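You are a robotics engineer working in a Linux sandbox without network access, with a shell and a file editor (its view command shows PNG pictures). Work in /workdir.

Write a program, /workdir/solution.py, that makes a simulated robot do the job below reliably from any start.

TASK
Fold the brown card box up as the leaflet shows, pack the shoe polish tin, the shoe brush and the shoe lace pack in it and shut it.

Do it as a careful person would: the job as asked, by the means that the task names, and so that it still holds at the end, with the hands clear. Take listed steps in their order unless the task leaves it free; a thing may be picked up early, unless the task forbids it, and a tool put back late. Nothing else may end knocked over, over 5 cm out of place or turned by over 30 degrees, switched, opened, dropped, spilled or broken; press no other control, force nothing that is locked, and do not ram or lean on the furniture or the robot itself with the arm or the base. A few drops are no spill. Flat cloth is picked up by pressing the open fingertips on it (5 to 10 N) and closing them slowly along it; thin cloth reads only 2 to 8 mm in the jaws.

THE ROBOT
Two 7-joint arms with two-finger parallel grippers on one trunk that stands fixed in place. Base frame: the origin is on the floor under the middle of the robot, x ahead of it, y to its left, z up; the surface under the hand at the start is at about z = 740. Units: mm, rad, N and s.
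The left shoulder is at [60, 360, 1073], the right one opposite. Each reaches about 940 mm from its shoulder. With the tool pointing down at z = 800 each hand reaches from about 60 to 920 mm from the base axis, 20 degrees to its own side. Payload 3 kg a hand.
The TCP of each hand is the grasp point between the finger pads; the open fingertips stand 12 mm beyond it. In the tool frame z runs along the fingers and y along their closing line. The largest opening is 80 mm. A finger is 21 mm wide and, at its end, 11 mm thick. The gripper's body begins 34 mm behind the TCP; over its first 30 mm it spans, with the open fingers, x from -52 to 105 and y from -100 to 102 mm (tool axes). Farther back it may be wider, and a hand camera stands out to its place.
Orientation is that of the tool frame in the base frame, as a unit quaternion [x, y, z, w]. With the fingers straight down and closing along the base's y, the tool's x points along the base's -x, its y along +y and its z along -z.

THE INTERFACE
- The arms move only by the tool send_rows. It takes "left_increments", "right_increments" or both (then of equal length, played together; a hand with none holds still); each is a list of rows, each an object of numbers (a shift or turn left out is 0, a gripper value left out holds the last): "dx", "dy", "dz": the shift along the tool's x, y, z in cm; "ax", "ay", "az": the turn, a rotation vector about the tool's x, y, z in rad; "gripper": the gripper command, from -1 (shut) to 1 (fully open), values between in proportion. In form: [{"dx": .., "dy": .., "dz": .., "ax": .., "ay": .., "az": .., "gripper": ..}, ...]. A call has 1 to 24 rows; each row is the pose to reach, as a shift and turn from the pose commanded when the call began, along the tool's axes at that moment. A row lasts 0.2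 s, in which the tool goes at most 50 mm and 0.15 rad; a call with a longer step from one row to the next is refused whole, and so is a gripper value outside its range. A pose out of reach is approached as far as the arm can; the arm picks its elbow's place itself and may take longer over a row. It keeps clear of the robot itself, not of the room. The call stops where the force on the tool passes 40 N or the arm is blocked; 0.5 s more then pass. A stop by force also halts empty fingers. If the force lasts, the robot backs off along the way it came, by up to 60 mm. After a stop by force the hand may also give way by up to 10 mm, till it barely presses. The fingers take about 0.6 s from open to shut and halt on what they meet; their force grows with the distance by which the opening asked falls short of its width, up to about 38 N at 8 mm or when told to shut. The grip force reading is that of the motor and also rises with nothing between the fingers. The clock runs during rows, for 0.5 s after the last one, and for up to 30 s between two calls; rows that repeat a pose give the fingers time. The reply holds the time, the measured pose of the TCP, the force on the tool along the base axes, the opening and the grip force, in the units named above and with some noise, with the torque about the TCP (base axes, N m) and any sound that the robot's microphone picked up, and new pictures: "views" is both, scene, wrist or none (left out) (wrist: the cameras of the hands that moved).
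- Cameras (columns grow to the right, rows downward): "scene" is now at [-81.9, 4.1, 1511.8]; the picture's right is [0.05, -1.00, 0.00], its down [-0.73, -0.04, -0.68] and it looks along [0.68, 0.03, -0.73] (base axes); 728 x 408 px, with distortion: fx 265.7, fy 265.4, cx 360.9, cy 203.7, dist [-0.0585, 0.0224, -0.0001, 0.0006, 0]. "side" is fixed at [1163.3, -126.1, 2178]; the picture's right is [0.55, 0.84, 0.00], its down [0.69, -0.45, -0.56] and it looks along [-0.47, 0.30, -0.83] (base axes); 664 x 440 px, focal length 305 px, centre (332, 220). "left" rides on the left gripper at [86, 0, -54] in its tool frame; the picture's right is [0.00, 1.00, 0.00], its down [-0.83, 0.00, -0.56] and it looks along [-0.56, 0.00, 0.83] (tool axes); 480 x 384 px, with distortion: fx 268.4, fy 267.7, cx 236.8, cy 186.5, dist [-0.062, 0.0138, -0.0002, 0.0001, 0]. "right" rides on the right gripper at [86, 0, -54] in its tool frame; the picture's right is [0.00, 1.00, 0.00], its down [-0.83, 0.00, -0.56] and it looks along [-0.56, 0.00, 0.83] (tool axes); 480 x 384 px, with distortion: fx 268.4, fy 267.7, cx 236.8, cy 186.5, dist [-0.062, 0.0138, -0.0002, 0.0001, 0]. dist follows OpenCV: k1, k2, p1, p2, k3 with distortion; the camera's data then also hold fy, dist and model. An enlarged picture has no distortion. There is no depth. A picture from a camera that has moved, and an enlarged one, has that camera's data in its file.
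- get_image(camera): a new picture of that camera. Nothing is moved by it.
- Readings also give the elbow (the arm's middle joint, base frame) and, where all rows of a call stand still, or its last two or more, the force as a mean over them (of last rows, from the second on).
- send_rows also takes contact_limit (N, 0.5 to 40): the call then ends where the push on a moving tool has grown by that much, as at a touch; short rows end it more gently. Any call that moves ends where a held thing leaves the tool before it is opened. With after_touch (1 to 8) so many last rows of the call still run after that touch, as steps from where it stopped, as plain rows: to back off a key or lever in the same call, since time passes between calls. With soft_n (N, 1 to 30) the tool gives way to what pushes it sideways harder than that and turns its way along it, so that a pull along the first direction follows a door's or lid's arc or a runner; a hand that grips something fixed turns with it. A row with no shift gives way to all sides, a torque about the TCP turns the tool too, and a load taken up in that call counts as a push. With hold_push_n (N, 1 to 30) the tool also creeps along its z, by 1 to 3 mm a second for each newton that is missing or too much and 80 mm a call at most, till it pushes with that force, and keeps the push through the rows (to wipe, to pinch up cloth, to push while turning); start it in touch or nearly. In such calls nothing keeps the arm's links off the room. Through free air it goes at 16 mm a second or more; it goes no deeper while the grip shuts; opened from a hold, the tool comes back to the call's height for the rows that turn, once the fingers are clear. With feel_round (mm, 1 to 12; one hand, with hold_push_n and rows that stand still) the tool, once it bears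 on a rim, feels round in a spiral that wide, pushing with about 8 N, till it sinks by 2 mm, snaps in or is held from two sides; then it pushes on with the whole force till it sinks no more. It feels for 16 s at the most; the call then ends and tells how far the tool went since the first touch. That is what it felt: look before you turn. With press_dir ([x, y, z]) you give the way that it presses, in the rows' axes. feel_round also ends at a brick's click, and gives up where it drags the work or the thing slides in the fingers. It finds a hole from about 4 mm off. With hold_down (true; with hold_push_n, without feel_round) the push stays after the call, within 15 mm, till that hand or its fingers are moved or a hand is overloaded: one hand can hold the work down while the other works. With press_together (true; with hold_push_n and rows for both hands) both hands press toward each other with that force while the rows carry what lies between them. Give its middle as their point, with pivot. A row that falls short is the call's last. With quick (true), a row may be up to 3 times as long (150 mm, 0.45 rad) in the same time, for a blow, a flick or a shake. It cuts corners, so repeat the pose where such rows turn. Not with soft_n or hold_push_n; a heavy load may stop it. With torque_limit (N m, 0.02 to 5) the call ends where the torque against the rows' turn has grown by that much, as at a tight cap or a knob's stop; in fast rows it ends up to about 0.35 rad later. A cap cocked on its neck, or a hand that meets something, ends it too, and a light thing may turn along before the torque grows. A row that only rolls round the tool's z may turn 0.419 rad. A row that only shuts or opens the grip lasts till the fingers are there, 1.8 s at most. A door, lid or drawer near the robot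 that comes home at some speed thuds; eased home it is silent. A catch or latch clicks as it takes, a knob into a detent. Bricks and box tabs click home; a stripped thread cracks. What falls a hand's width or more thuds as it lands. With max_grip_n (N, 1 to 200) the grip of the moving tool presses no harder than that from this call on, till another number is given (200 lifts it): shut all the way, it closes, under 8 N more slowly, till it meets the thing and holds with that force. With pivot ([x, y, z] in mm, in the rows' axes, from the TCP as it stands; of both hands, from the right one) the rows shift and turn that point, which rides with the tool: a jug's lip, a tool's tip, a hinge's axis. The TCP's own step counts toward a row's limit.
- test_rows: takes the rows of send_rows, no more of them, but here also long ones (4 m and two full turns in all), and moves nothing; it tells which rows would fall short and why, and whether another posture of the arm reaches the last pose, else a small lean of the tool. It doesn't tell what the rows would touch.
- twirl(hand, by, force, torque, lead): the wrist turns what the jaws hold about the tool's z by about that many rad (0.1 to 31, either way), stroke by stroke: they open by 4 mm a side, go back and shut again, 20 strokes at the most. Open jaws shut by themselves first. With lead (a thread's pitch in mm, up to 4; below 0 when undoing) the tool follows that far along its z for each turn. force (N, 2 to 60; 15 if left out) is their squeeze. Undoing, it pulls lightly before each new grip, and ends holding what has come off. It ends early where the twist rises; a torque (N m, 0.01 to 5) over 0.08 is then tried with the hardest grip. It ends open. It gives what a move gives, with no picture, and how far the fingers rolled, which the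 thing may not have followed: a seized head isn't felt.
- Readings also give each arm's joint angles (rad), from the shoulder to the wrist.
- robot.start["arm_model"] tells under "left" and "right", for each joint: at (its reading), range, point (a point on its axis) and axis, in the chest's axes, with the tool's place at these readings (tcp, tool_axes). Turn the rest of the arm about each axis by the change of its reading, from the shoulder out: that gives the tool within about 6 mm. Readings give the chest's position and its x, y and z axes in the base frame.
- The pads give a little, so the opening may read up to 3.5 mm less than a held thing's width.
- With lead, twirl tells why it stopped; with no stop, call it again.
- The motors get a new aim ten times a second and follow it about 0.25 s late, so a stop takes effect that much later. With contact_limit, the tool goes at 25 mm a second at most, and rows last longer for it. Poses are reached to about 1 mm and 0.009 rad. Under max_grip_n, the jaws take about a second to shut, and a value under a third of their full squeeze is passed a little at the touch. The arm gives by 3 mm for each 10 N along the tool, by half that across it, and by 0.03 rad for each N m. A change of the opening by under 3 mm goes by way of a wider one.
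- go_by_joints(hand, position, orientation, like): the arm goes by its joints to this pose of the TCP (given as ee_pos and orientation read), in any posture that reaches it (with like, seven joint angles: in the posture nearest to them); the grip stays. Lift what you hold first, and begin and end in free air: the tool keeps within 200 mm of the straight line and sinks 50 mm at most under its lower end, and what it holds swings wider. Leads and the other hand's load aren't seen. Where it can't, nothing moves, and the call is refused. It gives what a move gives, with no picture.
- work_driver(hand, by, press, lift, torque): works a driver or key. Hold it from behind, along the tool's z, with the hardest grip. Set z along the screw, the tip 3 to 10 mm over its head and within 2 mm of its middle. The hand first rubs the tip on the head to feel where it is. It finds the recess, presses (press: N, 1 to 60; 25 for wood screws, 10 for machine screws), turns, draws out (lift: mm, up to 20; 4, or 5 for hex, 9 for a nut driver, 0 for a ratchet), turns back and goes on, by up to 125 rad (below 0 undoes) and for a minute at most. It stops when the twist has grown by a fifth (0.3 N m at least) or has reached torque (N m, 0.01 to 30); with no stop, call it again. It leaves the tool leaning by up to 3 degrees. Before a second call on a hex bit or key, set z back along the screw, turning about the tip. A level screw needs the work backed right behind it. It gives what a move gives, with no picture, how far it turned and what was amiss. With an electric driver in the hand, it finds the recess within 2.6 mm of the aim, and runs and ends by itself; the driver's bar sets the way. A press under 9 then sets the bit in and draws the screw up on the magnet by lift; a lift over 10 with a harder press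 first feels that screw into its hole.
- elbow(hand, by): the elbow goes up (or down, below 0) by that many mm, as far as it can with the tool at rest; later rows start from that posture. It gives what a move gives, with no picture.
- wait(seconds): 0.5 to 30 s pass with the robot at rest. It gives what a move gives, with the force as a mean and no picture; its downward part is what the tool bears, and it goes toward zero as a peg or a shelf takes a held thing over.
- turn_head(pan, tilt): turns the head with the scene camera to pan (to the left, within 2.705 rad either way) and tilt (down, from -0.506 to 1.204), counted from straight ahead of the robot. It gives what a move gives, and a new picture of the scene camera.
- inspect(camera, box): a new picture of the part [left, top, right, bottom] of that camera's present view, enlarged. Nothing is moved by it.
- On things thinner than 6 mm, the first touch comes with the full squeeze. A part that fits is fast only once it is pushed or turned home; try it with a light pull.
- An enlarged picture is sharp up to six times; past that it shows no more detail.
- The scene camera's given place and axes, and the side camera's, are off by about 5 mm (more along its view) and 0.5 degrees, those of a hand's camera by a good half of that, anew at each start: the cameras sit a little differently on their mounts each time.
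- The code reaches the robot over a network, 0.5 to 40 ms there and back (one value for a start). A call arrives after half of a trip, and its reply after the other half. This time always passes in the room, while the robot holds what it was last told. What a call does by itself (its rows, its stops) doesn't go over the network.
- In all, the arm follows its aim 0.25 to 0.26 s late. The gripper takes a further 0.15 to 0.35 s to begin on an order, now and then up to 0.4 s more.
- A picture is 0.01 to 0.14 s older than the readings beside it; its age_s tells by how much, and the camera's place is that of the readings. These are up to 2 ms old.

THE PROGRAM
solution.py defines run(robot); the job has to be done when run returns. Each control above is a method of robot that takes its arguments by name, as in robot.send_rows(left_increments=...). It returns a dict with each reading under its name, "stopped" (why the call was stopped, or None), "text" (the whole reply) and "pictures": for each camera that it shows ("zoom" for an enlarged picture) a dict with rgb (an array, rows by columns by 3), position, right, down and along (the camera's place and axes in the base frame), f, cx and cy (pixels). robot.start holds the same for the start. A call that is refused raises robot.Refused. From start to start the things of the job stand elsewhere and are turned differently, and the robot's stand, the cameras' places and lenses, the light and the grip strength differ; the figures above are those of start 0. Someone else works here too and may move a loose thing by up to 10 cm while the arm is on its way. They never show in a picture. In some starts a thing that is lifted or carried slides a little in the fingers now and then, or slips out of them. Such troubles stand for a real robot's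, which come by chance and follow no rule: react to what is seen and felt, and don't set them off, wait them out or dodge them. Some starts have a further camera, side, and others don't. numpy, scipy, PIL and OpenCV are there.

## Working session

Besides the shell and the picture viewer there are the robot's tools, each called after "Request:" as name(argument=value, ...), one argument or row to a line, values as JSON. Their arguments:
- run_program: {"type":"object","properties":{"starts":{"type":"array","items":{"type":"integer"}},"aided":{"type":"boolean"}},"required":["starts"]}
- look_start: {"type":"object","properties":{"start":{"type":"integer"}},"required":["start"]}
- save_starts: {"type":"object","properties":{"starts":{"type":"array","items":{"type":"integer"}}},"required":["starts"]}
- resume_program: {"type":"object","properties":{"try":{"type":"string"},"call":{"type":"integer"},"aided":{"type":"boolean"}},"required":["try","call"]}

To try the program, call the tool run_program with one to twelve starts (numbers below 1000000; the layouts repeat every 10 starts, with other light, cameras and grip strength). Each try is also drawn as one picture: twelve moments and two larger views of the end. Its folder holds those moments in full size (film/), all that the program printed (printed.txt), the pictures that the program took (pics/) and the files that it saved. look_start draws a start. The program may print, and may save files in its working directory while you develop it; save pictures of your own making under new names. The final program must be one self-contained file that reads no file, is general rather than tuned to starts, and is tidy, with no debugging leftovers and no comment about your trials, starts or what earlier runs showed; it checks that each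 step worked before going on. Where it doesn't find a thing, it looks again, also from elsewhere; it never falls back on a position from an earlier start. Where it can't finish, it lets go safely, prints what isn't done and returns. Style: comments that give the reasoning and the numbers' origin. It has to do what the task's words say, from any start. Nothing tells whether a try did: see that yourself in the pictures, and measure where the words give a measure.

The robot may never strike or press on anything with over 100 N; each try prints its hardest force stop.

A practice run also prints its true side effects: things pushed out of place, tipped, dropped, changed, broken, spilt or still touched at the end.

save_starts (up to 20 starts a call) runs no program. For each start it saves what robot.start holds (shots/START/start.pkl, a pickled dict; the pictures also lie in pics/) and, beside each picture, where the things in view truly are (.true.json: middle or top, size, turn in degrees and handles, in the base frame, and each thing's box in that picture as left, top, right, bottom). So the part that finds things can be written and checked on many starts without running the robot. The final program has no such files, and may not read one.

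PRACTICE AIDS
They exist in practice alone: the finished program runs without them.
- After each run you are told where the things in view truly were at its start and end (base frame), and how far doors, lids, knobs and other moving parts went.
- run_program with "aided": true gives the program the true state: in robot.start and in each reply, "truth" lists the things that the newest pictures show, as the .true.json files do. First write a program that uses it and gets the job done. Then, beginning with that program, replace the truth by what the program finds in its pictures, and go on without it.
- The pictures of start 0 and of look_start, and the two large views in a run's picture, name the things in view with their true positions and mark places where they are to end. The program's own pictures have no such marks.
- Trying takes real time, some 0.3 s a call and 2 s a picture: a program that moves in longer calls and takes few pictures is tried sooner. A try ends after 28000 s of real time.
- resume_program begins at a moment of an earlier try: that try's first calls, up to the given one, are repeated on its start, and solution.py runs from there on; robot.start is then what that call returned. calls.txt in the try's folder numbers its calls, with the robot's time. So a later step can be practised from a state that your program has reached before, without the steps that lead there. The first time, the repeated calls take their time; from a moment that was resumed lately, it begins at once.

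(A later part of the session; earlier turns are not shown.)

View /tmp/ends076.png

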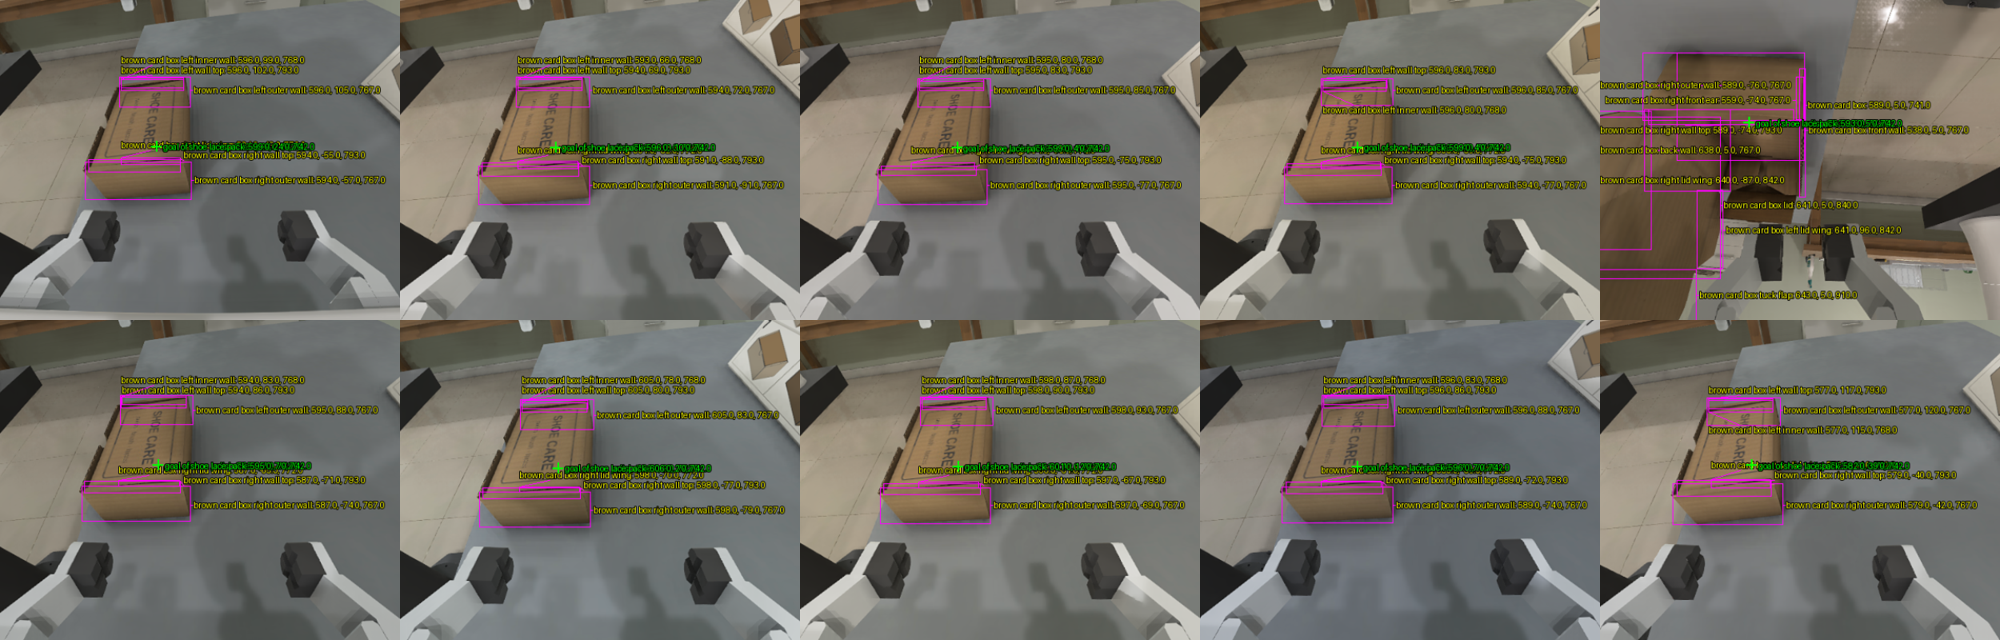

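```bash
cd /workdir; cat dev/v2/m_walls.py
```

```text
# --------------------------------------------------------------------------------------------- front and back wall

PITCH = 36.0  # the right hand points this far forward at the table's edge, to reach under the card


def press(arms, hand, touch, depth):
    """Holds the card down: lands slowly where the fingertips just touch it, and aims depth mm deeper. The arm is a
    spring of about 2 N/mm, so under 1 N/mm means that the hand has no hold."""
    arms.move(12, **{hand: shifted(touch, [0, 0, 4])})
    for _ in range(3):
        if arms.attempt(2, **{hand: shifted(touch, [0, 0, -depth])}) and arms.force(hand)[2] > depth:
            return
    raise Stopped('the %s hand gets no hold on the card' % hand)


def base_hold(box, h):
    """The left fingers on the base, leaning so that their camera is out of the right hand's way."""
    return box.pose(14, 44, h, -180, (-14, 0), 44)


def flap_hold(box, hand, h):
    """The fingers on the far end of a side flap, from where the hand is clear of the walls and the lid."""
    s = SIDE[hand]
    return box.pose(0, 172 * s, h, -90 * s, (0, -10 * s), 64)


def edge_finger(box, u, h):
    """The right hand's shut fingers at the right end of the front wall, away from the left hand."""
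    return box.pose(u, -66, h, 0, (PITCH, 0))


def way_under(box):
    """Round the front wall's overhanging edge to below it."""
    return [box.pose(-116, -120, 60, 0, (15, 0)), edge_finger(box, -116, -24)]


def under_edge(box, crease, length, angle):
    """The finger's upper face, 16 mm from its end, bears the edge of the card that turns about the crease at u."""
    edge = [crease, 0] + length * ray(180 - angle)
    return edge_finger(box, *(edge + 16 * ray(-max(90 - PITCH, angle)) - 10.5 * ray(PITCH)))


def against_front(box, angle, r=38):
    """The fingertip on the outside of the front wall, r from its crease. Past the angle at which the wall lies
    square to the finger, the tip's other corner takes over."""
    touch = [-48.5, 1] + r * ray(180 - angle) - ray(90 - angle)
    return edge_finger(box, *(touch - 10.5 * ray(PITCH) * np.clip(4 * sind(angle + PITCH), -1, 1)))


def crease_back(arms, box):
    """Breaks the back wall's crease while the blank is flat: the left hand holds the back wall down and the right
    lifts all that lies before it to 56 degrees. Laid down again, the lid stands some 23 degrees off the table,
    room for a finger. The left hand stays on the base, for the blank would now rock over on to its lid."""
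    def hold(h):
        return box.pose(68, 36, h, -180, (-20, 0), 56)
    lift = partial(under_edge, box, 48.5, 149)
    arms.move(left=[hold(70), hold(20)], right=way_under(box))
    press(arms, 'left', hold(4.5), 7)
    arms.move(15, right=[lift(angle) for angle in (-2, 10, 25, 40, 56)])
    arms.wait(2.5)
    arms.move(20, right=[lift(42), lift(30), lift(20), shifted(lift(20), box.frame @ [-35, 0, -5])])
    arms.move(20, left=[hold(45), base_hold(box, 45)])
    press(arms, 'left', base_hold(box, 4), 7.5)


def raise_front(arms, box):
    """Lifts the front wall and pushes it over till its ears' edges meet the side flaps, at about 140 degrees."""
    arms.move(right=way_under(box))
    if arms.force('left')[2] < 7:
        press(arms, 'left', base_hold(box, 4), 7.5)
    arms.move(8, right=[under_edge(box, -48.5, 52, angle) for angle in (0, 20, 40, 55)]
              + [against_front(box, angle) for angle in (75, 90, 105, 122)])
    for angle in range(134, 147, 3):
        arms.move(5, right=[against_front(box, angle)] * 3)
        if np.linalg.norm(arms.force('right')) > 3:  # the crease alone takes 2 N
            break
    arms.wait(3)
    arms.move(12, right=[against_front(box, angle, 40) for angle in (120, 100, 65)])
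    arms.move(right=box.pose(-90, -150, 100, -30, (10, 10)))


def fold_front(arms, box, goal):
    box = achieve(arms, box, crease_back, {'back': 23}, 16, hands=['right'], prepare=partial(drag, goal=goal))
    return achieve(arms, box, raise_front, {'front': 81}, 72, hands=['right'])


def ramp(v, lean):
    """How high over the fingertips' middle a leaning finger is, at the wing's edge, with the tips v from the middle."""
    return 10.5 * sind(lean) + (117 - v + 10.5 * cosd(lean)) * cosd(lean) / sind(lean)


def under_lid(box, angle):
    """The right hand's shut fingers come from the side under the wing, which lies in the lid's plane."""
    lean, v = np.interp(angle, (20, 40), (48, 60)), np.interp(angle, (20, 40), (99, 92))
    below = 11.5 * sind(angle) + ramp(v, lean) * cosd(angle) + 1
    u, h = [48.5, 1] + np.interp(angle, (20, 80), (116, 98)) * ray(angle) - below * ray(angle + 90)
    return box.pose(u, -v, max(h, 11.5), -90, (0, lean))


def behind_lid(box, hand, angle):
    """The wide open hand astride a wing, with the rear pad holding lid and back wall at this angle. Shut fingers
    would bend the wing with their thick roots. The pad slides toward the crease as it goes, so as not to lift."""
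    s, lean, v = SIDE[hand], np.interp(angle, (35, 60), (60, 72)), np.interp(angle, (35, 60), (97, 90))
    u, h = [48.5, 1] + np.interp(angle, (20, 80, 140), (116, 104, 98)) * ray(angle) - ray(angle + 90)
    h -= np.interp(angle, (75, 105), (ramp(v, lean), -10))
    return box.pose(u - 40, v * s, h, 90 * s, (0, -lean * s), 80)


def lift_back(arms, box):
    """Brings the back wall to rest at about 40 degrees, high enough for the open hand. The left hand holds the base
    for this first, hardest part, with the wrist turned so that the lid has room to rise."""
    def hold(h):
        return box.pose(-14, 20, h, gap=50)
    beside = box.aside(under_lid(box, 17), -42)
    arms.move(right=[station(box, 'right'), box.pose(60, -175, 90, -90, (0, 45)), shifted(beside, [0, 0, 22])])
    arms.move(6, right=beside)
    arms.move(15, right=under_lid(box, 17))
    arms.move(left=[arms.raised('left', 85), hold(85), hold(25)])
    press(arms, 'left', hold(2), 6.5)
    arms.move(12, right=[under_lid(box, angle) for angle in (25, 35, 50, 65, 78)])
    arms.wait(1.5)
    arms.move(20, right=[under_lid(box, angle) for angle in (60, 45, 33)])
    arms.move(20, left=[hold(75), flap_hold(box, 'left', 75)])
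    arms.move(right=box.aside(arms.aim['right'], -45))


def raise_back(arms, box):
    """Takes lid and back wall over to the wall's stop at 140 degrees; the lid gives by some 8 more."""
    behind = partial(behind_lid, box, 'right')
    if box.angle('back') < 32:
        lift_back(arms, box)
    else:
        arms.move(left=[station(box, 'left', -90, 10, 64), flap_hold(box, 'left', 60)],
                  right=station(box, 'right', 90, 60, 80))
    first = max(32, box.angle('back') - 8)
    arms.move(right=box.aside(behind(first), -45))
    arms.grip('right', 80)
    press(arms, 'left', flap_hold(box, 'left', 3.8), 8)
    angles = [first] + [angle for angle in (45, 60, 75, 90, 105, 120, 132, 143, 148) if angle > first]
    arms.move(15, right=[behind(angle) for angle in angles])
    arms.wait(7)
    arms.move(20, right=[behind(angle) for angle in (130, 115, 100, 90, 75)])
    arms.move(right=box.aside(arms.aim['right'], -70))
    arms.move(15, left=arms.raised('left', 50))


def fold_back(arms, box):
    return achieve(arms, box, raise_back, {'back': 81}, 72, ['front'])


# ------------------------------------------------------------------------------------------------------------ ears

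def hook_ears(arms, box, hand, ears):
    """Turns flat ears in by about 45 degrees, with the hand slanting in from the side: an upright one would meet
    the lid's wing. It pushes low down, since a push high on an ear tips the wall instead."""
    s = SIDE[hand]

    def at(u, v, gap, h=12, lean=42):
        return box.pose(u, v * s, h, 90 * s, (0, -lean * s), gap)
    if 'back' in ears:
        # The open hand goes astride the ear; as it shuts, the rear finger draws the ear forward.
        arms.move(**{hand: [at(28, 170, 80, 70), at(28, 145, 80, 32)]})
        arms.move(8, **{hand: at(28, 120, 80)})
        arms.grip(hand, 30)
        arms.move(8, **{hand: [at(12, 108, 30), at(4, 96, 30, 16, 52)] + [at(4, 86, 30, 23, 60)] * 5})
        arms.move(25, **{hand: [at(0, 125, 30, 26, 56), at(0, 150, 30, 30)]})
    if 'front' in ears:
        arms.move(25, **{hand: at(-76, 150, 0, 30)})
        arms.move(8, **{hand: [at(-76, 120, 0), at(-48, 118, 0), at(-33, 108, 0)] + [at(-25, 96, 0, 14, 48)] * 4})
        arms.move(25, **{hand: at(-42, 128, 0, 18)})
    arms.move(25, **{hand: at(-68, 165, 0, 55, 20)})


# For each ear: the height and forward lean of the shut fingers, their way (u, v) in an arc round the ear's crease
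# at (+-48.5, 79) till the ear is at about 155 degrees, and their way out between the two ears.
SWEEP = {'back': (17, 17, [(27, 134), (26, 122), (18, 110), (14, 99), (13, 86), (16, 74), (22, 65), (31, 59)],
                  [(14, 70), (9, 112)]),
         'front': (15, 0, [(-34, 148), (-36, 126), (-25, 112), (-14, 94), (-12, 76), (-16, 66), (-26, 56)],
                   [(-12, 70), (-10, 112)])}


def sweep_ear(arms, box, hand, ear):
    height, lean, (start, *arc), out = SWEEP[ear]

    def at(u, v, h=height):
        return box.pose(u, v * SIDE[hand], h, 0, (lean, 0))
    arms.move(25, **{hand: [at(0.7 * start[0], 158, 40), at(*start)]})
    arms.move(8, **{hand: [at(*place) for place in arc]})
    arms.wait(3)
    arms.move(15, **{hand: [at(*place) for place in out] + [at(6, 148, 28)]})


def turn_ears_in(arms, box, hand):
    """Folds the ears on this hand's side that are not in yet, while the other hand holds the far side flap."""
    other = OTHER[hand]
    angle = {ear: box.angle('%s %s ear' % (hand, ear)) for ear in SWEEP}
    flat = [ear for ear in SWEEP if angle[ear] < 50]
    arms.move(**{hand: [station(box, hand), station(box, hand, 90, 42, 80) if flat else station(box, hand)],
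                 other: [station(box, other), station(box, other, -90, 10, 64), flap_hold(box, other, 60)]})
    press(arms, other, flap_hold(box, other, 3.8), 8)
    if flat:
        hook_ears(arms, box, hand, flat)
    arms.move(**{hand: box.pose(-68, 165 * SIDE[hand], 55, 0, (10, 0))})
    for ear in SWEEP:
        if angle[ear] < 82:
            sweep_ear(arms, box, hand, ear)
    arms.move(**{hand: box.pose(-10, 170 * SIDE[hand], 70), other: flap_hold(box, other, 60)})


def fold_ears(arms, box):
    for hand in ('right', 'left'):
        # Under 78 degrees an ear's lower edge still stands on the side flap and keeps it from rising.
        ears = {hand + ' front ear': 88, hand + ' back ear': 88}
        box = achieve(arms, box, partial(turn_ears_in, hand=hand), ears, 78, ['front', 'back'])
    return box


# ------------------------------------------------------------------------------------------------------ side walls

def front_pinch(box, hand, angle, r=35, gap=0):
    """The fingers astride the front wall at this angle, r from its crease, and leaning out of the other's way."""
    s = SIDE[hand]
    upright = box.pose(-48.5, 52 * s, 1 + r, -90 * s, (0, -28 * s), gap)
    return box.turned(hand, upright, (-48.5, 0, 1), [0, angle - 90, 0])


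def take_front(arms, box, holder, angle=86):
    """Pinches the front wall: a firm hold on the box, by which that wall can also be set upright."""
    arms.move(**{holder: [station(box, holder), station(box, holder, -90, 28, 36),
                          front_pinch(box, holder, angle, 90, 36)], OTHER[holder]: station(box, OTHER[holder])})
    arms.move(15, **{holder: front_pinch(box, holder, angle, gap=36)})
    arms.grip(holder, 0)


def leave_front(arms, box, holder):
    s = SIDE[holder]
    arms.grip(holder, 30)
    arms.move(**{holder: [front_pinch(box, holder, 86, 75, 30),
                          box.pose(-68, 190 * s, 80, -90 * s, (0, -10 * s), 30)]})


def right_back(arms, box, hand):
    """Folding its ears has drawn the back wall outward; a push to just past upright brings it back to 80 degrees."""
    out = 70 * SIDE[hand]
    arms.move(**{hand: [station(box, hand, 90, 40, 80), box.aside(behind_lid(box, hand, 64), out)]})
    arms.move(15, **{hand: behind_lid(box, hand, 64)})
    arms.move(10, **{hand: [behind_lid(box, hand, angle) for angle in (80, 97, 97, 97, 72)]})
    arms.move(**{hand: [box.aside(arms.aim[hand], out), station(box, hand, 90, 40)]})


def raise_side(arms, box, hand, front):
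    """The holder rolls the box by 8 degrees, which lifts this side's flap off the table. The shut fingers go under
    it and push it upright, nearer and nearer to its crease so that only that one bends. It springs back to 45."""
    s, holder = SIDE[hand], OTHER[hand]

    def at(v, h, lean=36):
        return box.pose(-22, v * s, h, 90 * s, (0, -lean * s))

    def scoop(angle, r, lean):
        """The tip's upper corner on the outside of the flap at this angle, r from its crease."""
        inward, h = [0, 1] + r * ray(180 - angle) - ray(90 - angle) - 10.5 * ray(lean)
        return at(81 - inward, h, lean)

    def rolled(degrees):
        return box.turned(holder, front_pinch(box, holder, front), (0, -81 * s, 0), [degrees * s, 0, 0])
    arms.move(**{hand: [station(box, hand, 90, 36), at(210, 60)]})
    arms.move(15, **{hand: at(210, 13)})
    arms.move(5, **{holder: [rolled(4), rolled(8)]})
    arms.move(12, **{hand: at(172, 13)})
    arms.move(8, **{holder: [rolled(4), rolled(0)], hand: [at(172, 18), scoop(15, 86, 42)]})
    arms.move(10, **{hand: [scoop(30, 80, 52), scoop(45, 72, 58), scoop(60, 60, 60), scoop(75, 42, 60),
                            scoop(90, 32, 61)]})
    # An ear's corner stands above the side wall's top unless its own wall is at 83 degrees or more.
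    arms.move(5, **{holder: front_pinch(box, holder, 86)})
    arms.wait(1)
    arms.move(20, **{hand: [scoop(70, 44, 60), scoop(48, 70, 60), at(190, 45, 55)]})


def fork(box, hand, inward, h, tilt, gap=34):
    """The fingers closing along v, tilted toward the box, with the inner pad's end this far inside the side crease."""
    s = SIDE[hand]
    inward, h = [inward, h] - gap / 2 * ray(tilt)
    return box.pose(-7, (81 - inward) * s, h, 0, (0, -tilt * s), gap)


def roll_over(arms, box, hand):
    """The inner finger sets the flap upright, and goes on over the wall's top and down inside, folding the two top
    creases; the outer finger comes down outside the wall and keeps it from giving way."""
    at = partial(fork, box, hand)
    if box.angle(hand + ' inner') < 25:
        arms.move(**{hand: [station(box, hand, gap=34), at(-115, 62, 27)]})
        arms.move(14, **{hand: [at(-72, 60, 27), at(-42, 76, 27), at(-12, 84, 25)]})
        arms.move(8, **{hand: [at(10, 80, 25), at(23, 68, 25)]})
    else:
        # A flap that has sprung back from a first go is hooked over already, and it takes the outer finger of the
        # wide open hand to set it upright.
        arms.move(**{hand: [station(box, hand, gap=80), at(-20, 72, 30, 80)]})
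        arms.move(8, **{hand: at(66, 72, 30, 80)})
    arms.move(6, **{hand: [at(28, 56, 25), at(30, 43, 15), at(31, 26, 0)]})
    arms.move(3, **{hand: at(28, 26, 0)})
    arms.grip(hand, 22)
    arms.move(5, **{hand: [at(19, 24, 0, 22), at(18, 13, 0, 22)]})
    arms.move(3, **{hand: at(13.5, 13, 0, 22)})


def latch(arms, box, hand, clicks):
    """Pinches the doubled wall, which slides the tab along the floor to its slot, and presses on the wall's top with
    the gripper's body, with 28 N, till the tab has crept in and there are more clicks than these."""
    for force in (14, 28):
        if arms.grip(hand, 0, max_grip_n=force) < 8.5:  # outer wall, ear and inner wall make 6 mm
            break
    # Now a light grip, so that the pads can slide down the outer wall. Should they stick, 14 mm still make under 40 N.
    arms.attempt(1.5, max_grip_n=5, **{hand: [fork(box, hand, 6.5, -1, 0, 0)] * 3})
    for _ in range(20):
        if arms.clicks > clicks:
            break
        # The hand gives way sideways, so that it neither drags the box nor leans the wall.
        force = arms.force(hand)
        shift = np.r_[np.clip(force[:2] / 5, -2, 2), -np.clip((28 - force[2]) / 2.2, -2, 3)]
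        arms.attempt(1, **{hand: [shifted(arms.aim[hand], shift)] * 10})
    # Wide open, or a finger would lift the box on the way out.
    arms.grip(hand, 40, max_grip_n=200)
    arms.move(**{hand: [box.pose(-7, 79 * SIDE[hand], 75, gap=40), box.pose(-75, 180 * SIDE[hand], 90, gap=40)]})


def roll_in(arms, box, hand):
    """Rolls and presses till the tab clicks. A wall that stays up after three silent goes is held by its tab too."""
    outer, top, inner = (hand + ' ' + part for part in ('outer', 'top', 'inner'))
    clicks = arms.clicks
    for _ in range(3):
        try:
            roll_over(arms, box, hand)
            latch(arms, box, hand, clicks)
        except Stopped:
            withdraw(arms, box, [hand])
        if arms.clicks > clicks:
            break
        # Unlatched, the flap's three creases spring back to 0.6 of their 90 degrees.
        box = look(arms, box.bent({outer: 54, top: 54, inner: 54}), hinges=[outer, inner], hands=[hand])
    if arms.clicks == clicks and box.angle(outer) < 75:
        raise Failure('the tab of the %s wall does not click in' % hand)
    return box.bent({outer: 90, top: 90, inner: 90, hand + ' front ear': 89, hand + ' back ear': 89})


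def fold_side(arms, box, hand, first):
    """One hand raises a side flap and rolls it in over the ears, while the other holds the front wall."""
    holder, outer = OTHER[hand], hand + ' outer'
    front = 80 if first else 86  # the first flap passes the ears more easily with the front wall a little out
    take_front(arms, box, holder, 76 if first else 86)
    if first:
        arms.move(5, **{holder: front_pinch(box, holder, front)})
        right_back(arms, box, hand)
    box = box.bent({'front': 86, 'back': 82})
    box = achieve(arms, box, partial(raise_side, hand=hand, front=front), {outer: 45}, 33, ['back'], [hand])
    box = roll_in(arms, box, hand)
    leave_front(arms, box, holder)
    box = look(arms, box, {outer: 90}, ['back'])
    if box.angle(outer) < 80:
        raise Failure('the %s wall does not stay up' % hand)
    return box


def fold_sides(arms, box):
    return fold_side(arms, fold_side(arms, box, 'right', True), 'left', False)
```

```bash
cd /workdir; ls runs/076_start124/pics | grep png | tr '\n' ' '; sed -n 100,200p runs/076_start124/calls.txt | cut -c1-170; cat runs/076_start124/printed.txt
```

```text
000_left.png 000_right.png 000_scene.png 000_side.png 001_left.png 001_right.png 003_left.png 003_right.png 004_left.png 004_right.png 013_left.png 013_right.png 021_left.png 021_right.png 035_right.png 047_right.png 076_left.png 076_right.png 105_left.png 105_right.png 132_left.png 132_right.png 152_right.png 172_left.png 172_right.png 186_left.png 196_left.png 205_left.png 212_left.png 100 251.5 s send_rows
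101 255.0 s wait
102 257.1 s send_rows
103 258.8 s send_rows
104 262.7 s send_rows
105 271.7 s send_rows
106 273.0 s send_rows
107 274.1 s send_rows
108 274.9 s send_rows
109 279.0 s send_rows
110 280.5 s send_rows
111 284.2 s send_rows
112 286.1 s send_rows
113 287.2 s send_rows
114 288.5 s send_rows
115 289.4 s send_rows
116 290.8 s send_rows
117 291.9 s send_rows
118 296.0 s send_rows
119 296.8 s send_rows
120 298.3 s wait
121 300.0 s send_rows
122 304.1 s send_rows
123 307.1 s send_rows
124 309.6 s send_rows
125 311.7 s send_rows
126 314.2 s send_rows
127 314.9 s send_rows
128 320.4 s send_rows
129 321.7 s send_rows
130 322.6 s send_rows
131 325.0 s send_rows
132 327.9 s send_rows
133 331.1 s send_rows
134 334.0 s send_rows
135 336.4 s send_rows
136 338.3 s send_rows
137 339.4 s send_rows
138 341.0 s send_rows
139 344.9 s send_rows
140 353.0 s send_rows
141 355.1 s send_rows
142 356.4 s send_rows
143 359.9 s send_rows
144 361.2 s send_rows
145 362.1 s send_rows
146 363.4 s send_rows
147 364.5 s send_rows
148 367.9 s send_rows
149 368.6 s send_rows
150 370.1 s wait
151 371.8 s send_rows
152 375.9 s send_rows
153 378.8 s send_rows
154 381.3 s send_rows
155 383.0 s send_rows
156 386.1 s send_rows
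157 387.0 s send_rows
158 389.1 s send_rows
159 389.9 s send_rows
160 394.2 s send_rows
161 395.7 s send_rows
162 398.4 s send_rows
163 401.1 s send_rows
164 404.4 s send_rows
165 405.3 s send_rows
166 406.0 s send_rows
167 407.5 s send_rows
168 412.0 s send_rows
169 413.6 s send_rows
170 416.3 s send_rows
171 418.8 s send_rows
172 420.5 s send_rows
173 422.7 s send_rows
174 427.0 s send_rows
175 428.5 s send_rows
176 432.6 s send_rows
177 435.8 s send_rows
Stopped: the tab of the left wall does not click in. Not done: raise and roll in the side walls; pack the tin; pack the brush; pack the lace pack; fold in the left wing; fold in the right wing and the tuck flap, and shut the lid.
```

```bash
cd /workdir; python3 - <<'E'
from PIL import Image
fs=['172_left','172_right','186_left','196_left','205_left','212_left']
W=Image.new('RGB',(3*640,2*512))
for i,f in enumerate(fs):
    W.paste(Image.open(f'runs/076_start124/pics/{f}.png').resize((640,512)),((i%3)*640,(i//3)*512))
W.save('/tmp/f124.png')
E
cat dev/v2/a_motion.py; cat dev/v2/z_run.py; cat dev/v2/y_dev.py; cat dev/mk.sh
```

```text
"""Folds a roll-end card box from its flat blank, packs three things in it and shuts it.

The order is the leaflet's: front and back wall up, four ears in, each side wall up and rolled in till its tab
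clicks, then (after packing) wings and tuck flap in and lid shut. Three facts shape the way:
- Card springs back. A crease keeps about 0.6 of the angle that it was bent to (0.5 if only for a moment), so a
  panel that is to stand by itself is bent to 140 degrees or more and held there for some seconds.
- The light card slides under less than 1 N, so one hand holds it while the other folds.
- No finger gets under flat card on a table, so the blank is first slid till its front wall overhangs the edge.
After each step a model of the box is fitted to new pictures of the hands' cameras. That gives its place for the
next step, and the angles of its creases, which tell whether the step worked.

Units are mm, degrees, N and s. A place on the box is (u, v, h): from the middle of its base toward the lid, to the
left, and up from the table. A finger is 21 wide and 11 thick at its end, 25 thick at 34 from the end, and the
gripper's body, 208 long, begins at 46 from the end: the ways of the hands are laid out to keep these off the card.
"""
from collections import namedtuple
from functools import partial

import cv2
import numpy as np
from scipy.spatial.transform import Rotation

SIDE = {'left': 1, 'right': -1}  # the sign of v on that hand's side
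OTHER = {'left': 'right', 'right': 'left'}
TABLE = 740.0  # the table's height (the robot's data)
TIP = 12.0  # the fingertips stand this far beyond the TCP (the robot's data)
DOWN = np.diag([-1.0, 1.0, -1.0])  # the tool's axes with the fingers down and closing along y


class Failure(Exception):
    """The job cannot go on."""


class Stopped(Failure):
    """A move ended early."""


# ---------------------------------------------------------------------------------------------------------- moving

# tip: the point between the fingertips. yaw: the turn from DOWN about the vertical. lean: how far the fingers then
# point toward x and toward y. gap: the opening to ask for.
Pose = namedtuple('Pose', 'tip yaw lean gap')


def sind(angle):
    return np.sin(np.radians(angle))


def cosd(angle):
    return np.cos(np.radians(angle))


def ray(angle):
    return np.array([cosd(angle), sind(angle)])


def turn(degrees):
    """The matrix of this rotation vector."""
    return Rotation.from_rotvec(np.radians(degrees)).as_matrix()


def axes(pose):
    return turn([pose.lean[1], -pose.lean[0], 0]) @ turn([0, 0, pose.yaw]) @ DOWN


def pose_from(hand, tip, frame, gap):
    """The pose with these tool axes. Its yaw is counted round the middle of that wrist's range, so that a blend
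    of two poses never goes the way round that the wrist lacks."""
    z = frame[:, 2]
    slant = np.hypot(z[0], z[1])
    lean = np.degrees(np.arctan2(slant, -z[2])) * z[:2] / max(slant, 1e-9)
    flat = turn([lean[1], -lean[0], 0]).T @ frame @ DOWN
    yaw, middle = np.degrees(np.arctan2(flat[1, 0], flat[0, 0])), -50.0 * SIDE[hand]
    return Pose(np.asarray(tip, float), (yaw - middle + 180) % 360 - 180 + middle, lean, gap)


def shifted(pose, by):
    return pose._replace(tip=pose.tip + by)


def blend(start, end, share):
    return Pose(*(a + (b - a) * share for a, b in zip(start, end)))


def row_count(start, end, step):
    """How many rows a leg takes: step mm each, and 0.135 rad, a tenth under the most that a row may turn."""
    spin = max(Rotation.from_matrix(axes(start).T @ axes(end)).magnitude(),
               np.radians(np.hypot(end.yaw - start.yaw, np.linalg.norm(end.lean - start.lean))))
    return int(max(1, np.ceil(np.linalg.norm(end.tip - start.tip) / step), np.ceil(spin / 0.135)))


def ways_in(given):
    """Takes each hand's pose or list of poses out of the arguments; the shorter list waits at its end."""
    ways = {hand: given.pop(hand) for hand in SIDE if hand in given}
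    ways = {hand: [way] if isinstance(way, Pose) else list(way) for hand, way in ways.items()}
    legs = max(map(len, ways.values()))
    return {hand: way + way[-1:] * (legs - len(way)) for hand, way in ways.items()}


class Arms:
    """Moves the hands through poses in the base frame, and keeps the commanded poses that rows are counted from."""

    def __init__(self, robot):
        self.robot, self.reply, self.clicks = robot, robot.start, 0
        self.aim = {hand: self.measured(hand, self.gap(hand)) for hand in SIDE}
        self.mounts = {hand: np.zeros(6) for hand in SIDE}

    def measured(self, hand, gap):
        frame = Rotation.from_quat(self.reply[hand + '_orientation']).as_matrix()
        return pose_from(hand, np.array(self.reply[hand + '_ee_pos']) + TIP * frame[:, 2], frame, gap)

    def gap(self, hand):
        return float(self.reply[hand + '_finger_gap'])

    def force(self, hand):
        return np.array(self.reply.get(hand + '_mean force', self.reply[hand + '_contact_force']), float)

    def lost_hold(self):
        return 'left the tool' in (self.reply['stopped'] or '')

    def raised(self, hand, by):
        return shifted(self.aim[hand], [0, 0, by])

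    def rows(self, hand, poses):
        frame = axes(self.aim[hand])
        origin = self.aim[hand].tip - TIP * frame[:, 2]
        rows = []
        for pose in poses:
            goal = axes(pose)
            shift = frame.T @ (pose.tip - TIP * goal[:, 2] - origin) / 10
            spin = Rotation.from_matrix(frame.T @ goal).as_rotvec()
            numbers = [*shift, *spin, np.clip(pose.gap / 40 - 1, -1, 1)]
            rows.append(dict(zip(('dx', 'dy', 'dz', 'ax', 'ay', 'az', 'gripper'), map(float, numbers))))
        return rows

    def attempt(self, step=40.0, views=None, **given):
        """Goes through the poses given as left and right, leg by leg together, step mm a row. A pose that is
        repeated is a pause of one row. The other arguments go to send_rows. Tells whether it got to the end."""
        ways = ways_in(given)
        paths, at = {hand: [] for hand in ways}, self.aim
        for poses in zip(*ways.values()):
            goal = dict(zip(ways, poses))
            count = max(row_count(at[hand], goal[hand], step) for hand in ways)
            for hand in ways:
                paths[hand] += [blend(at[hand], goal[hand], (k + 1) / count) for k in range(count)]
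            at = goal
        total = max(map(len, paths.values()))
        for first in range(0, total, 24):
            part = {hand: path[first:first + 24] for hand, path in paths.items()}
            rows = {hand + '_increments': self.rows(hand, poses) for hand, poses in part.items()}
            if views and first + 24 >= total:
                given['views'] = views
            self.reply = self.robot.send_rows(**rows, **given)
            self.clicks += 'click' in (self.reply.get('heard') or '')
            if self.reply['stopped'] or 'out of reach' in self.reply['text']:
                # A stop makes the measured pose the commanded one, for the resting hand too.
                for hand in SIDE if self.reply['stopped'] else part:
                    self.aim[hand] = self.measured(hand, self.aim[hand].gap)
                return False
            self.aim.update({hand: poses[-1] for hand, poses in part.items()})
        return True

    def move(self, step=40.0, **given):
        if not self.attempt(step, **given):
            raise Stopped(self.reply['stopped'] or 'a pose is out of reach')

    def grip(self, hand, gap, **options):
        self.aim[hand] = self.aim[hand]._replace(gap=gap)
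        self.move(**{hand: self.aim[hand]}, **options)
        return self.gap(hand)

    def wait(self, seconds):
        self.reply = self.robot.wait(seconds=seconds)

    def views(self):
        """The hands' pictures in the newest reply."""
        poses = {hand: self.measured(hand, self.gap(hand)) for hand in SIDE}
        return [View(picture, hand, self.mounts[hand], poses)
                for hand, picture in self.reply['pictures'].items() if hand in SIDE]

    def visit(self, step=40.0, **given):
        """Moves, rests for two rows since a picture is older than its readings, and gives the moved hands' views."""
        self.move(step, views='wrist', **{hand: way + way[-1:] * 2 for hand, way in ways_in(given).items()})
        return self.views()

run0=run
Arms0=Arms
def Arms(robot):
    a=Arms0(robot); watch(a); return a
def run(robot):
    run0(Spy(robot,0))


import pickle, time
np.set_printoptions(precision=1, suppress=True, linewidth=200)
SHORT={'left':'L','right':'R','front':'f','back':'b','wall':'W','outer':'o','inner':'i','ear':'E','top':'t','lid':'Lid','wing':'w','tuck':'tuck','flap':''}
def tdict(r):
    return {''.join(SHORT[w] for w in t['name'].split()[3:]):t for t in r.get('truth',[]) if 'now' in t}
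def truth(r,only=None):
    out=['%s=%.0f'%(k,t['now']) for k,t in sorted(tdict(r).items()) if (k in only if only else abs(t['now'])>0.5)]
    for t in r.get('truth',[]):
        if t['name']=='brown card box': out.insert(0,'box%s y%.0f t%s'%([int(x) for x in t['centre']],t['yaw']+90,t['tilt']))
    return ' '.join(out)
def proj(c,P):
    d=np.asarray(P,float)-c['position']; z=d@c['along']
    return np.array([c['f']*(d@c['right'])/z+c['cx'],c['f']*(d@c['down'])/z+c['cy']])
import sys, builtins
DEV=open('dev.txt','w',buffering=1) if __name__!='solution' else sys.stdout
def note(*a): builtins.print(*a,file=DEV)
def caller():
    f=sys._getframe(2); out=[]
    while f:
        n=f.f_code.co_name
        if n not in('attempt','move','grip','wait','visit','g','<lambda>','tours','look_','run','run0','locate_','spot_') and f.f_code.co_filename.endswith('solution.py'): out.append('%s:%d'%(n,f.f_lineno-f.f_code.co_firstlineno))
        f=f.f_back
    return out
class Spy:
    """wraps the robot: counts calls, logs replies"""
    def __init__(s,r,n0=0): s._r=r; s.start=r.start; s.Refused=r.Refused; s.n=n0; s.cams={}; s.k=0; s.only=None; s.f=open('log.pkl','wb'); s.last={}
    def __getattr__(s,name):
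        f=getattr(s._r,name)
        def g(**kw):
            r=f(**kw); s.n+=1; c=caller()
            pickle.dump((s.n,name,c,kw,{k:v for k,v in r.items() if k!='pictures'}),s.f); s.f.flush()
            if any(h in r.get('pictures',{}) for h in SIDE): pickle.dump(r,open('rep_%03d.pkl'%s.n,'wb'))
            if name in('send_rows','wait'):
                notes=[l[:200] for l in r['text'].split('\n') if l.strip() and (l.split(':')[0] not in r or 'heard' in l or 'reach' in l or 'ound' in l) and 'joints allow' not in l and 'icture' not in l]
                if notes or r['stopped']: note('   NOTE',s.n,c[:2],r['stopped'],notes)
            return r
        return g
CAM9={}
def snap(a,tag,P=(595,10,790),cam='scene',w=125):
    s=a.robot
    if cam not in s.cams: s.cams[cam]=(s.start.get('pictures',{}).get(cam) or s.get_image(camera=cam)['pictures'][cam])
    c=s.cams[cam]
    if cam=='side': w=w*0.8
    u=proj(c,P); h=w*c['rgb'].shape[0]/c['rgb'].shape[1]
    r=s.inspect(camera=cam,box=[int(u[0]-w/2),int(u[1]-h/2),int(u[0]+w/2),int(u[1]+h/2)])
    s.k+=1
    cv2.imwrite('s%02d_%s.png'%(s.k,tag),r['pictures']['zoom']['rgb'][:,:,::-1])
    note('[%d] %s'%(s.n,tag),truth(r,s.only))
    return r
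def wsnap(a,tag,hand):
    s=a.robot; r=s.get_image(camera=hand); s.k+=1
    cv2.imwrite('s%02d_%s.png'%(s.k,tag),r['pictures'][hand]['rgb'][:,:,::-1])
    note('[%d] %s'%(s.n,tag),truth(r,s.only))
    return r
def show(a,h,tag='',box=None):
    p=a.measured(h,0).tip
    if box is not None: p=box.frame.T@(p-box.origin)
    note('[%d] %s'%(a.robot.n,tag),h[0].upper(),p,'F',a.force(h),'gap',a.gap(h))
def true_box(r):
    T=tdict(r); b=[t for t in r['truth'] if t['name']=='brown card box'][0]
    yaw=b['yaw']+90
    if 'LoW' in T and 'RoW' in T:
        d=np.array(T['LoW']['pivot'])-T['RoW']['pivot']; yaw=0.5*yaw+0.5*np.degrees(np.arctan2(-d[0],d[1]))
    return Box([b['centre'][0],b['centre'][1],740.0],yaw,{k:t['now'] for k,t in T.items()})
def tlook(a,tag='look'):
    for cam in ('scene','side'):
        r=snap(a,tag,cam=cam)
        if any(t['name']=='brown card box' for t in r['truth']): return true_box(r)
def peek(a,box,u,v,h,tag='peek',w=24,cam='scene'):
    return snap(a,tag,P=box.point(u,v,h),w=w,cam=cam)
def things(a):
    out={}
    for cam in ('scene','side'):
        for t in a.robot.get_image(camera=cam)['truth']:
            if t['name'].startswith('shoe'): out[t['name'].split()[1]]=(t['centre'][:2],t['yaw'])
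        if len(out)==3: break
    return out
def where(a,box):
    r=snap(a,'where')
    b=[t for t in r['truth'] if t['name']=='brown card box']
    if b: box=true_box(r)
    note('   ',' '.join('%s %s y%.0f'%(t['name'].split()[1],box.frame.T@(np.array(t['centre'])-box.origin),t['yaw']-box.yaw) for t in r['truth'] if t['name'].startswith('shoe')))

def versus(a,box,tag='',share=0):
    """prints the vision result beside the truth"""
    r=a.reply; name=lambda k:''.join(SHORT[w] for w in k.split())+('W' if k in('front','back') or k.endswith(('outer','inner')) else '')
    T=tdict(r); out='[%d] t%.0f %s box %s y%.1f q%.2f'%(a.robot.n,r['time_s'],tag,box.origin[:2],box.yaw,share)
    if any(t['name']=='brown card box' for t in r.get('truth',[])):
        b=true_box(r); out+=' err %s %.1f'%(box.origin[:2]-b.origin[:2],box.yaw-b.yaw)
    alias={'Ltop':'LWt','Lt':'LWt','Rt':'RWt','Lw':'LLidw','Rw':'RLidw'}
    for k in list(PANELS)[1:]:
        n=alias.get(name(k),name(k)); t=T.get(n,{}).get('now'); e=box.angles.get(k,0)
        if k!='base' and (abs(e)>3 or abs(t or 0)>3): out+=' %s=%.0f(%s)'%(n,e,'?' if t is None else '%.0f'%t)
    note(out)

def watch(a):
    """wraps the vision calls so that they are logged beside the truth"""
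    G=globals(); locate0,spot0=locate,spot
    def locate_(views,box,*k,**kw):
        t=time.process_time(); out=locate0(views,box,*k,**kw); versus(a,out[0],'%s %.1fs'%(caller()[:2],time.process_time()-t),out[1])
        pickle.dump(dict(mounts=a.mounts,box=(box.origin,box.yaw,box.angles),args=k),open('loc_%03d.pkl'%a.robot.n,'wb')); return out
    def spot_(view,box,name):
        p=spot0(view,box,name); T=[t for t in a.reply.get('truth',[]) if t['name'].startswith('shoe') and t['name'].endswith(name)]
        if 'survey' not in str(caller()): note('[%d] spot'%a.robot.n,name,p,None if p is None else box.local(p),'true',T and (T[0]['centre'],T[0]['yaw']))
        return p
    G.update(locate=locate_,spot=spot_)

def resume(robot, shut_hands=()):
    """finds the try and call that this run resumes, and restores mounts and the last located box"""
    import glob,os
    t=robot.start['time_s']; best=None
    for f in sorted(glob.glob('/workdir/runs/*/log.pkl')):
        if int(f.split('/')[3][:3])<60: continue
        fh=open(f,'rb')
        while 1:
            try: n,name,c,kw,r=pickle.load(fh)
            except Exception: break
            if 'time_s' in r and 'left_ee_pos' in r:
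                d=abs(r['time_s']-t)*0.05+sum(np.abs(np.array(r[h+'_ee_pos'])-robot.start[h+'_ee_pos']).sum() for h in SIDE)
                if best is None or d<best[0]-0.3: best=(d,os.path.dirname(f),n)
    d,run,n=best
    locs=[f for f in sorted(glob.glob(run+'/loc_*.pkl')) if int(f[-7:-4])<=n]
    L=pickle.load(open(locs[-1],'rb')); a=Arms(Spy(robot,n)); a.mounts=L['mounts']
    r=pickle.load(open(locs[-1].replace('loc_','rep_'),'rb')); a.reply=r
    box,_=locate(a.views(),Box(*L['box']).bent({'lid':0}),*([[h for h in L['args'][0] if h!='lid']] if L['args'] else []))
    pickle.dump(L,open('loc_%03d.pkl'%n,'wb')); pickle.dump(r,open('rep_%03d.pkl'%n,'wb'))
    a.reply=robot.start
    note('resumed',run,n,'%.1f'%d); watch(a)
    if not shut_hands: a.wait(1.5)
    a.aim={h:a.measured(h,0 if h in shut_hands else a.gap(h)) for h in SIDE}
    return a,box,n
#!/bin/sh
# dev build (with logging); "sh dev/mk.sh final" leaves the logging out
cd /workdir
if [ "$1" = final ]; then cat dev/v2/[a-x]_*.py > solution.py; else cat dev/v2/[a-z]_*.py > solution.py; fi
python3 -m py_compile solution.py
```

View /tmp/f124.png

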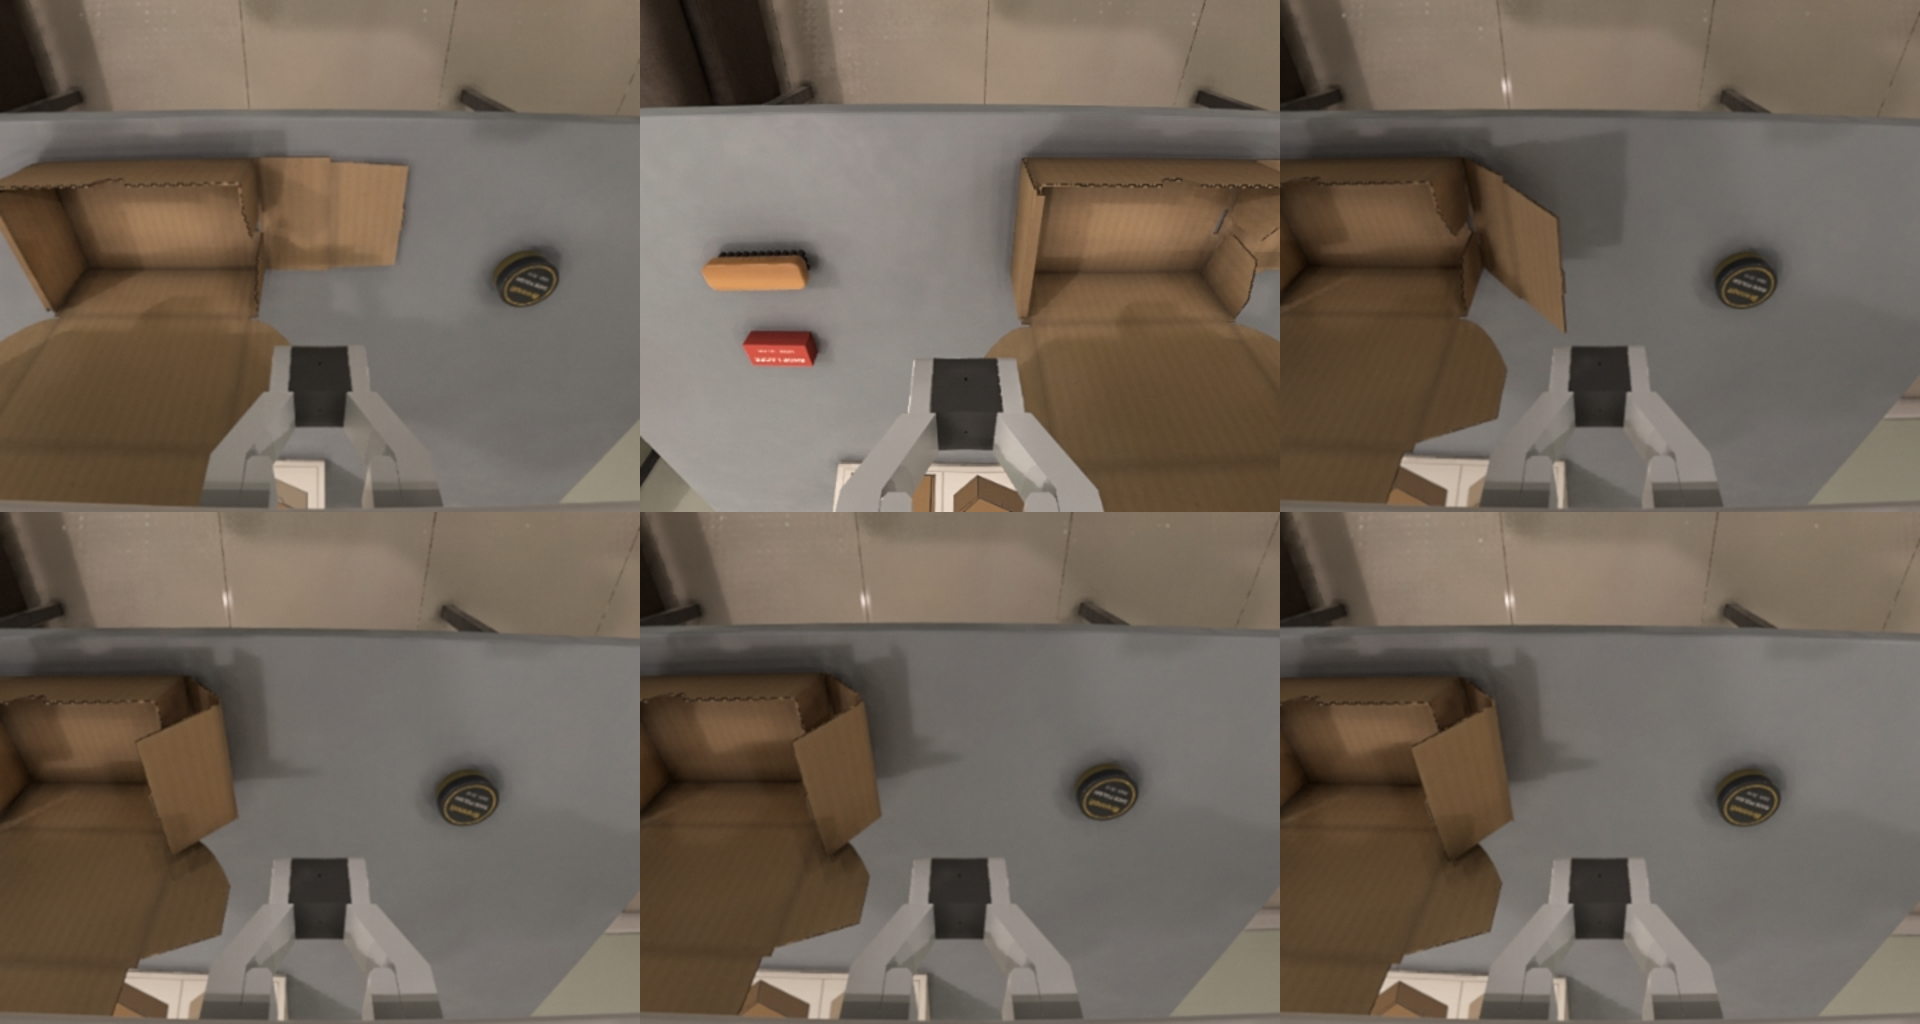

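```bash
cd /workdir; cat dev/lg.py; cat dev/lid.py; grep -l "roll_over" runs/0[6-7]*/dev.txt | while read f; do echo $f; grep -n "roll_over" $f | cut -c1-260; done | head -60
```

```text
"""usage: lg.py RUN FROM TO [keys,...] : one line per call"""
import pickle,sys,glob,numpy as np
from scipy.spatial.transform import Rotation as Rot
np.set_printoptions(precision=0,suppress=True,linewidth=200)
SHORT={'left':'L','right':'R','front':'f','back':'b','wall':'W','outer':'o','inner':'i','ear':'E','top':'t','lid':'Lid','wing':'w','tuck':'tuck','flap':''}
def load(run):
    f=open(glob.glob('/workdir/runs/%s*/log.pkl'%run)[0],'rb'); L=[]
    while 1:
        try: L.append(pickle.load(f))
        except EOFError: return L
def angles(r): return {''.join(SHORT[w] for w in t['name'].split()[3:]):t['now'] for t in r.get('truth',[]) if 'now' in t}
def boxof(r):
    for t in r.get('truth',[]):
        if t['name']=='brown card box': return np.array([*t['centre'][:2],740]),t['yaw']+90,t['tilt']
if __name__=='__main__':
    L=load(sys.argv[1]); lo,hi=int(sys.argv[2]),int(sys.argv[3]); keys=sys.argv[4].split(',') if len(sys.argv)>4 else []
    b=(np.array([584,0,740]),0,0)
    for n,name,c,kw,r in L:
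        nb=boxof(r); b=nb or b
        if not lo<=n<=hi: continue
        R=Rot.from_euler('z',b[1],degrees=True); s='%d %s'%(n,c[0] if c else '')
        for h in('left','right'):
            if h+'_increments' in kw or 'both' in keys:
                tip=np.array(r[h+'_ee_pos'])+12*Rot.from_quat(r[h+'_orientation']).as_matrix()[:,2]; F=np.array(r[h+'_contact_force'])
                s+=' %s%s'%(h[0].upper(),','.join('%.0f'%x for x in R.inv().apply(tip-b[0])))+(' F'+','.join('%.0f'%x for x in F) if np.abs(F).max()>1.5 else '')+' g%.0f'%r[h+'_finger_gap']
        A=angles(r); s+=' |'+(' box%.0f,%.0f y%.0f%s'%(*b[0][:2],b[1],' t%.0f'%b[2] if b[2]>1 else '') if nb else '')+''.join(' %s=%.0f'%(k,A[k]) for k in keys if k in A)
        if 'things' in keys: s+=''.join(' %s%s/%.0f'%(t['name'][5:8],R.inv().apply(np.array(t['centre'])-b[0]),t['yaw']-b[1]) for t in r.get('truth',[]) if t['name'].startswith('shoe'))
        print(s+(' STOP' if r['stopped'] else '')+(' '+str(r['heard']) if r.get('heard') else ''))
"""usage: lid.py RUN [first function] : the lid's calls"""
import sys; sys.path.insert(0,'/workdir/dev')
from lg import *
L=load(sys.argv[1]); p=0; on=False; b=None
for n,name,c,kw,r in L:
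    if 'time_s' not in r: continue
    A=angles(r); b=boxof(r) or b; dt=r['time_s']-p; p=r['time_s']
    on=on or any(x.startswith(sys.argv[2] if len(sys.argv)>2 else 'carry_lid') for x in c)
    if not on or 'left_ee_pos' not in r: continue
    tip=np.array(r['left_ee_pos'])+12*Rot.from_quat(r['left_orientation']).as_matrix()[:,2]
    loc=Rot.from_euler('z',b[1],degrees=True).inv().apply(tip-b[0])
    rt=np.array(r['right_ee_pos'])+12*Rot.from_quat(r['right_orientation']).as_matrix()[:,2]; rl=Rot.from_euler('z',b[1],degrees=True).inv().apply(rt-b[0])
    R=('R%.0f,%.1f,%.1f'%tuple(rl)+' F%.0f,%.0f,%.0f'%tuple(r['right_contact_force'])) if abs(rl[1])<90 else ''
    print(n,'%.1f'%dt,c[0],R,'L%.0f,%.0f,%.0f'%tuple(loc),'F%.0f,%.0f,%.0f'%tuple(r['left_contact_force']),'g%.0f'%r['left_finger_gap'],'box%.0f,%.0f y%.0f t%.0f'%(*b[0][:2],b[1],b[2]),' '.join('%s=%.0f'%(k,A[k]) for k in ('bW','Lid','tuck') if k in A),(r['stopped'] or '')[:50])
runs/062_start10/dev.txt
14:   NOTE 146 ['roll_over:7', 'roll_in:4'] stopped in row 7 (right hand): the force on the tool passed its limit at 43 N (the readings are from after the stop); the commanded pose is now the measured one []
16:   NOTE 152 ['roll_over:7', 'roll_in:4'] stopped in row 6 (right hand): the force on the tool passed its limit at 49 N (the readings are from after the stop); the commanded pose is now the measured one []
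runs/062_start17/dev.txt
15:   NOTE 173 ['roll_over:7', 'roll_in:4'] stopped in row 8 (left hand): the force on the tool passed its limit at 47 N (the readings are from after the stop); the commanded pose is now the measured one []
17:   NOTE 179 ['roll_over:7', 'roll_in:4'] stopped in row 6 (left hand): the force on the tool passed its limit at 44 N (the readings are from after the stop); the commanded pose is now the measured one []
runs/074_start35/dev.txt
9:   NOTE 124 ['roll_over:16', 'roll_in:6'] stopped in row 1 (right hand): the held thing left the tool; the commanded pose is now the measured one []
```

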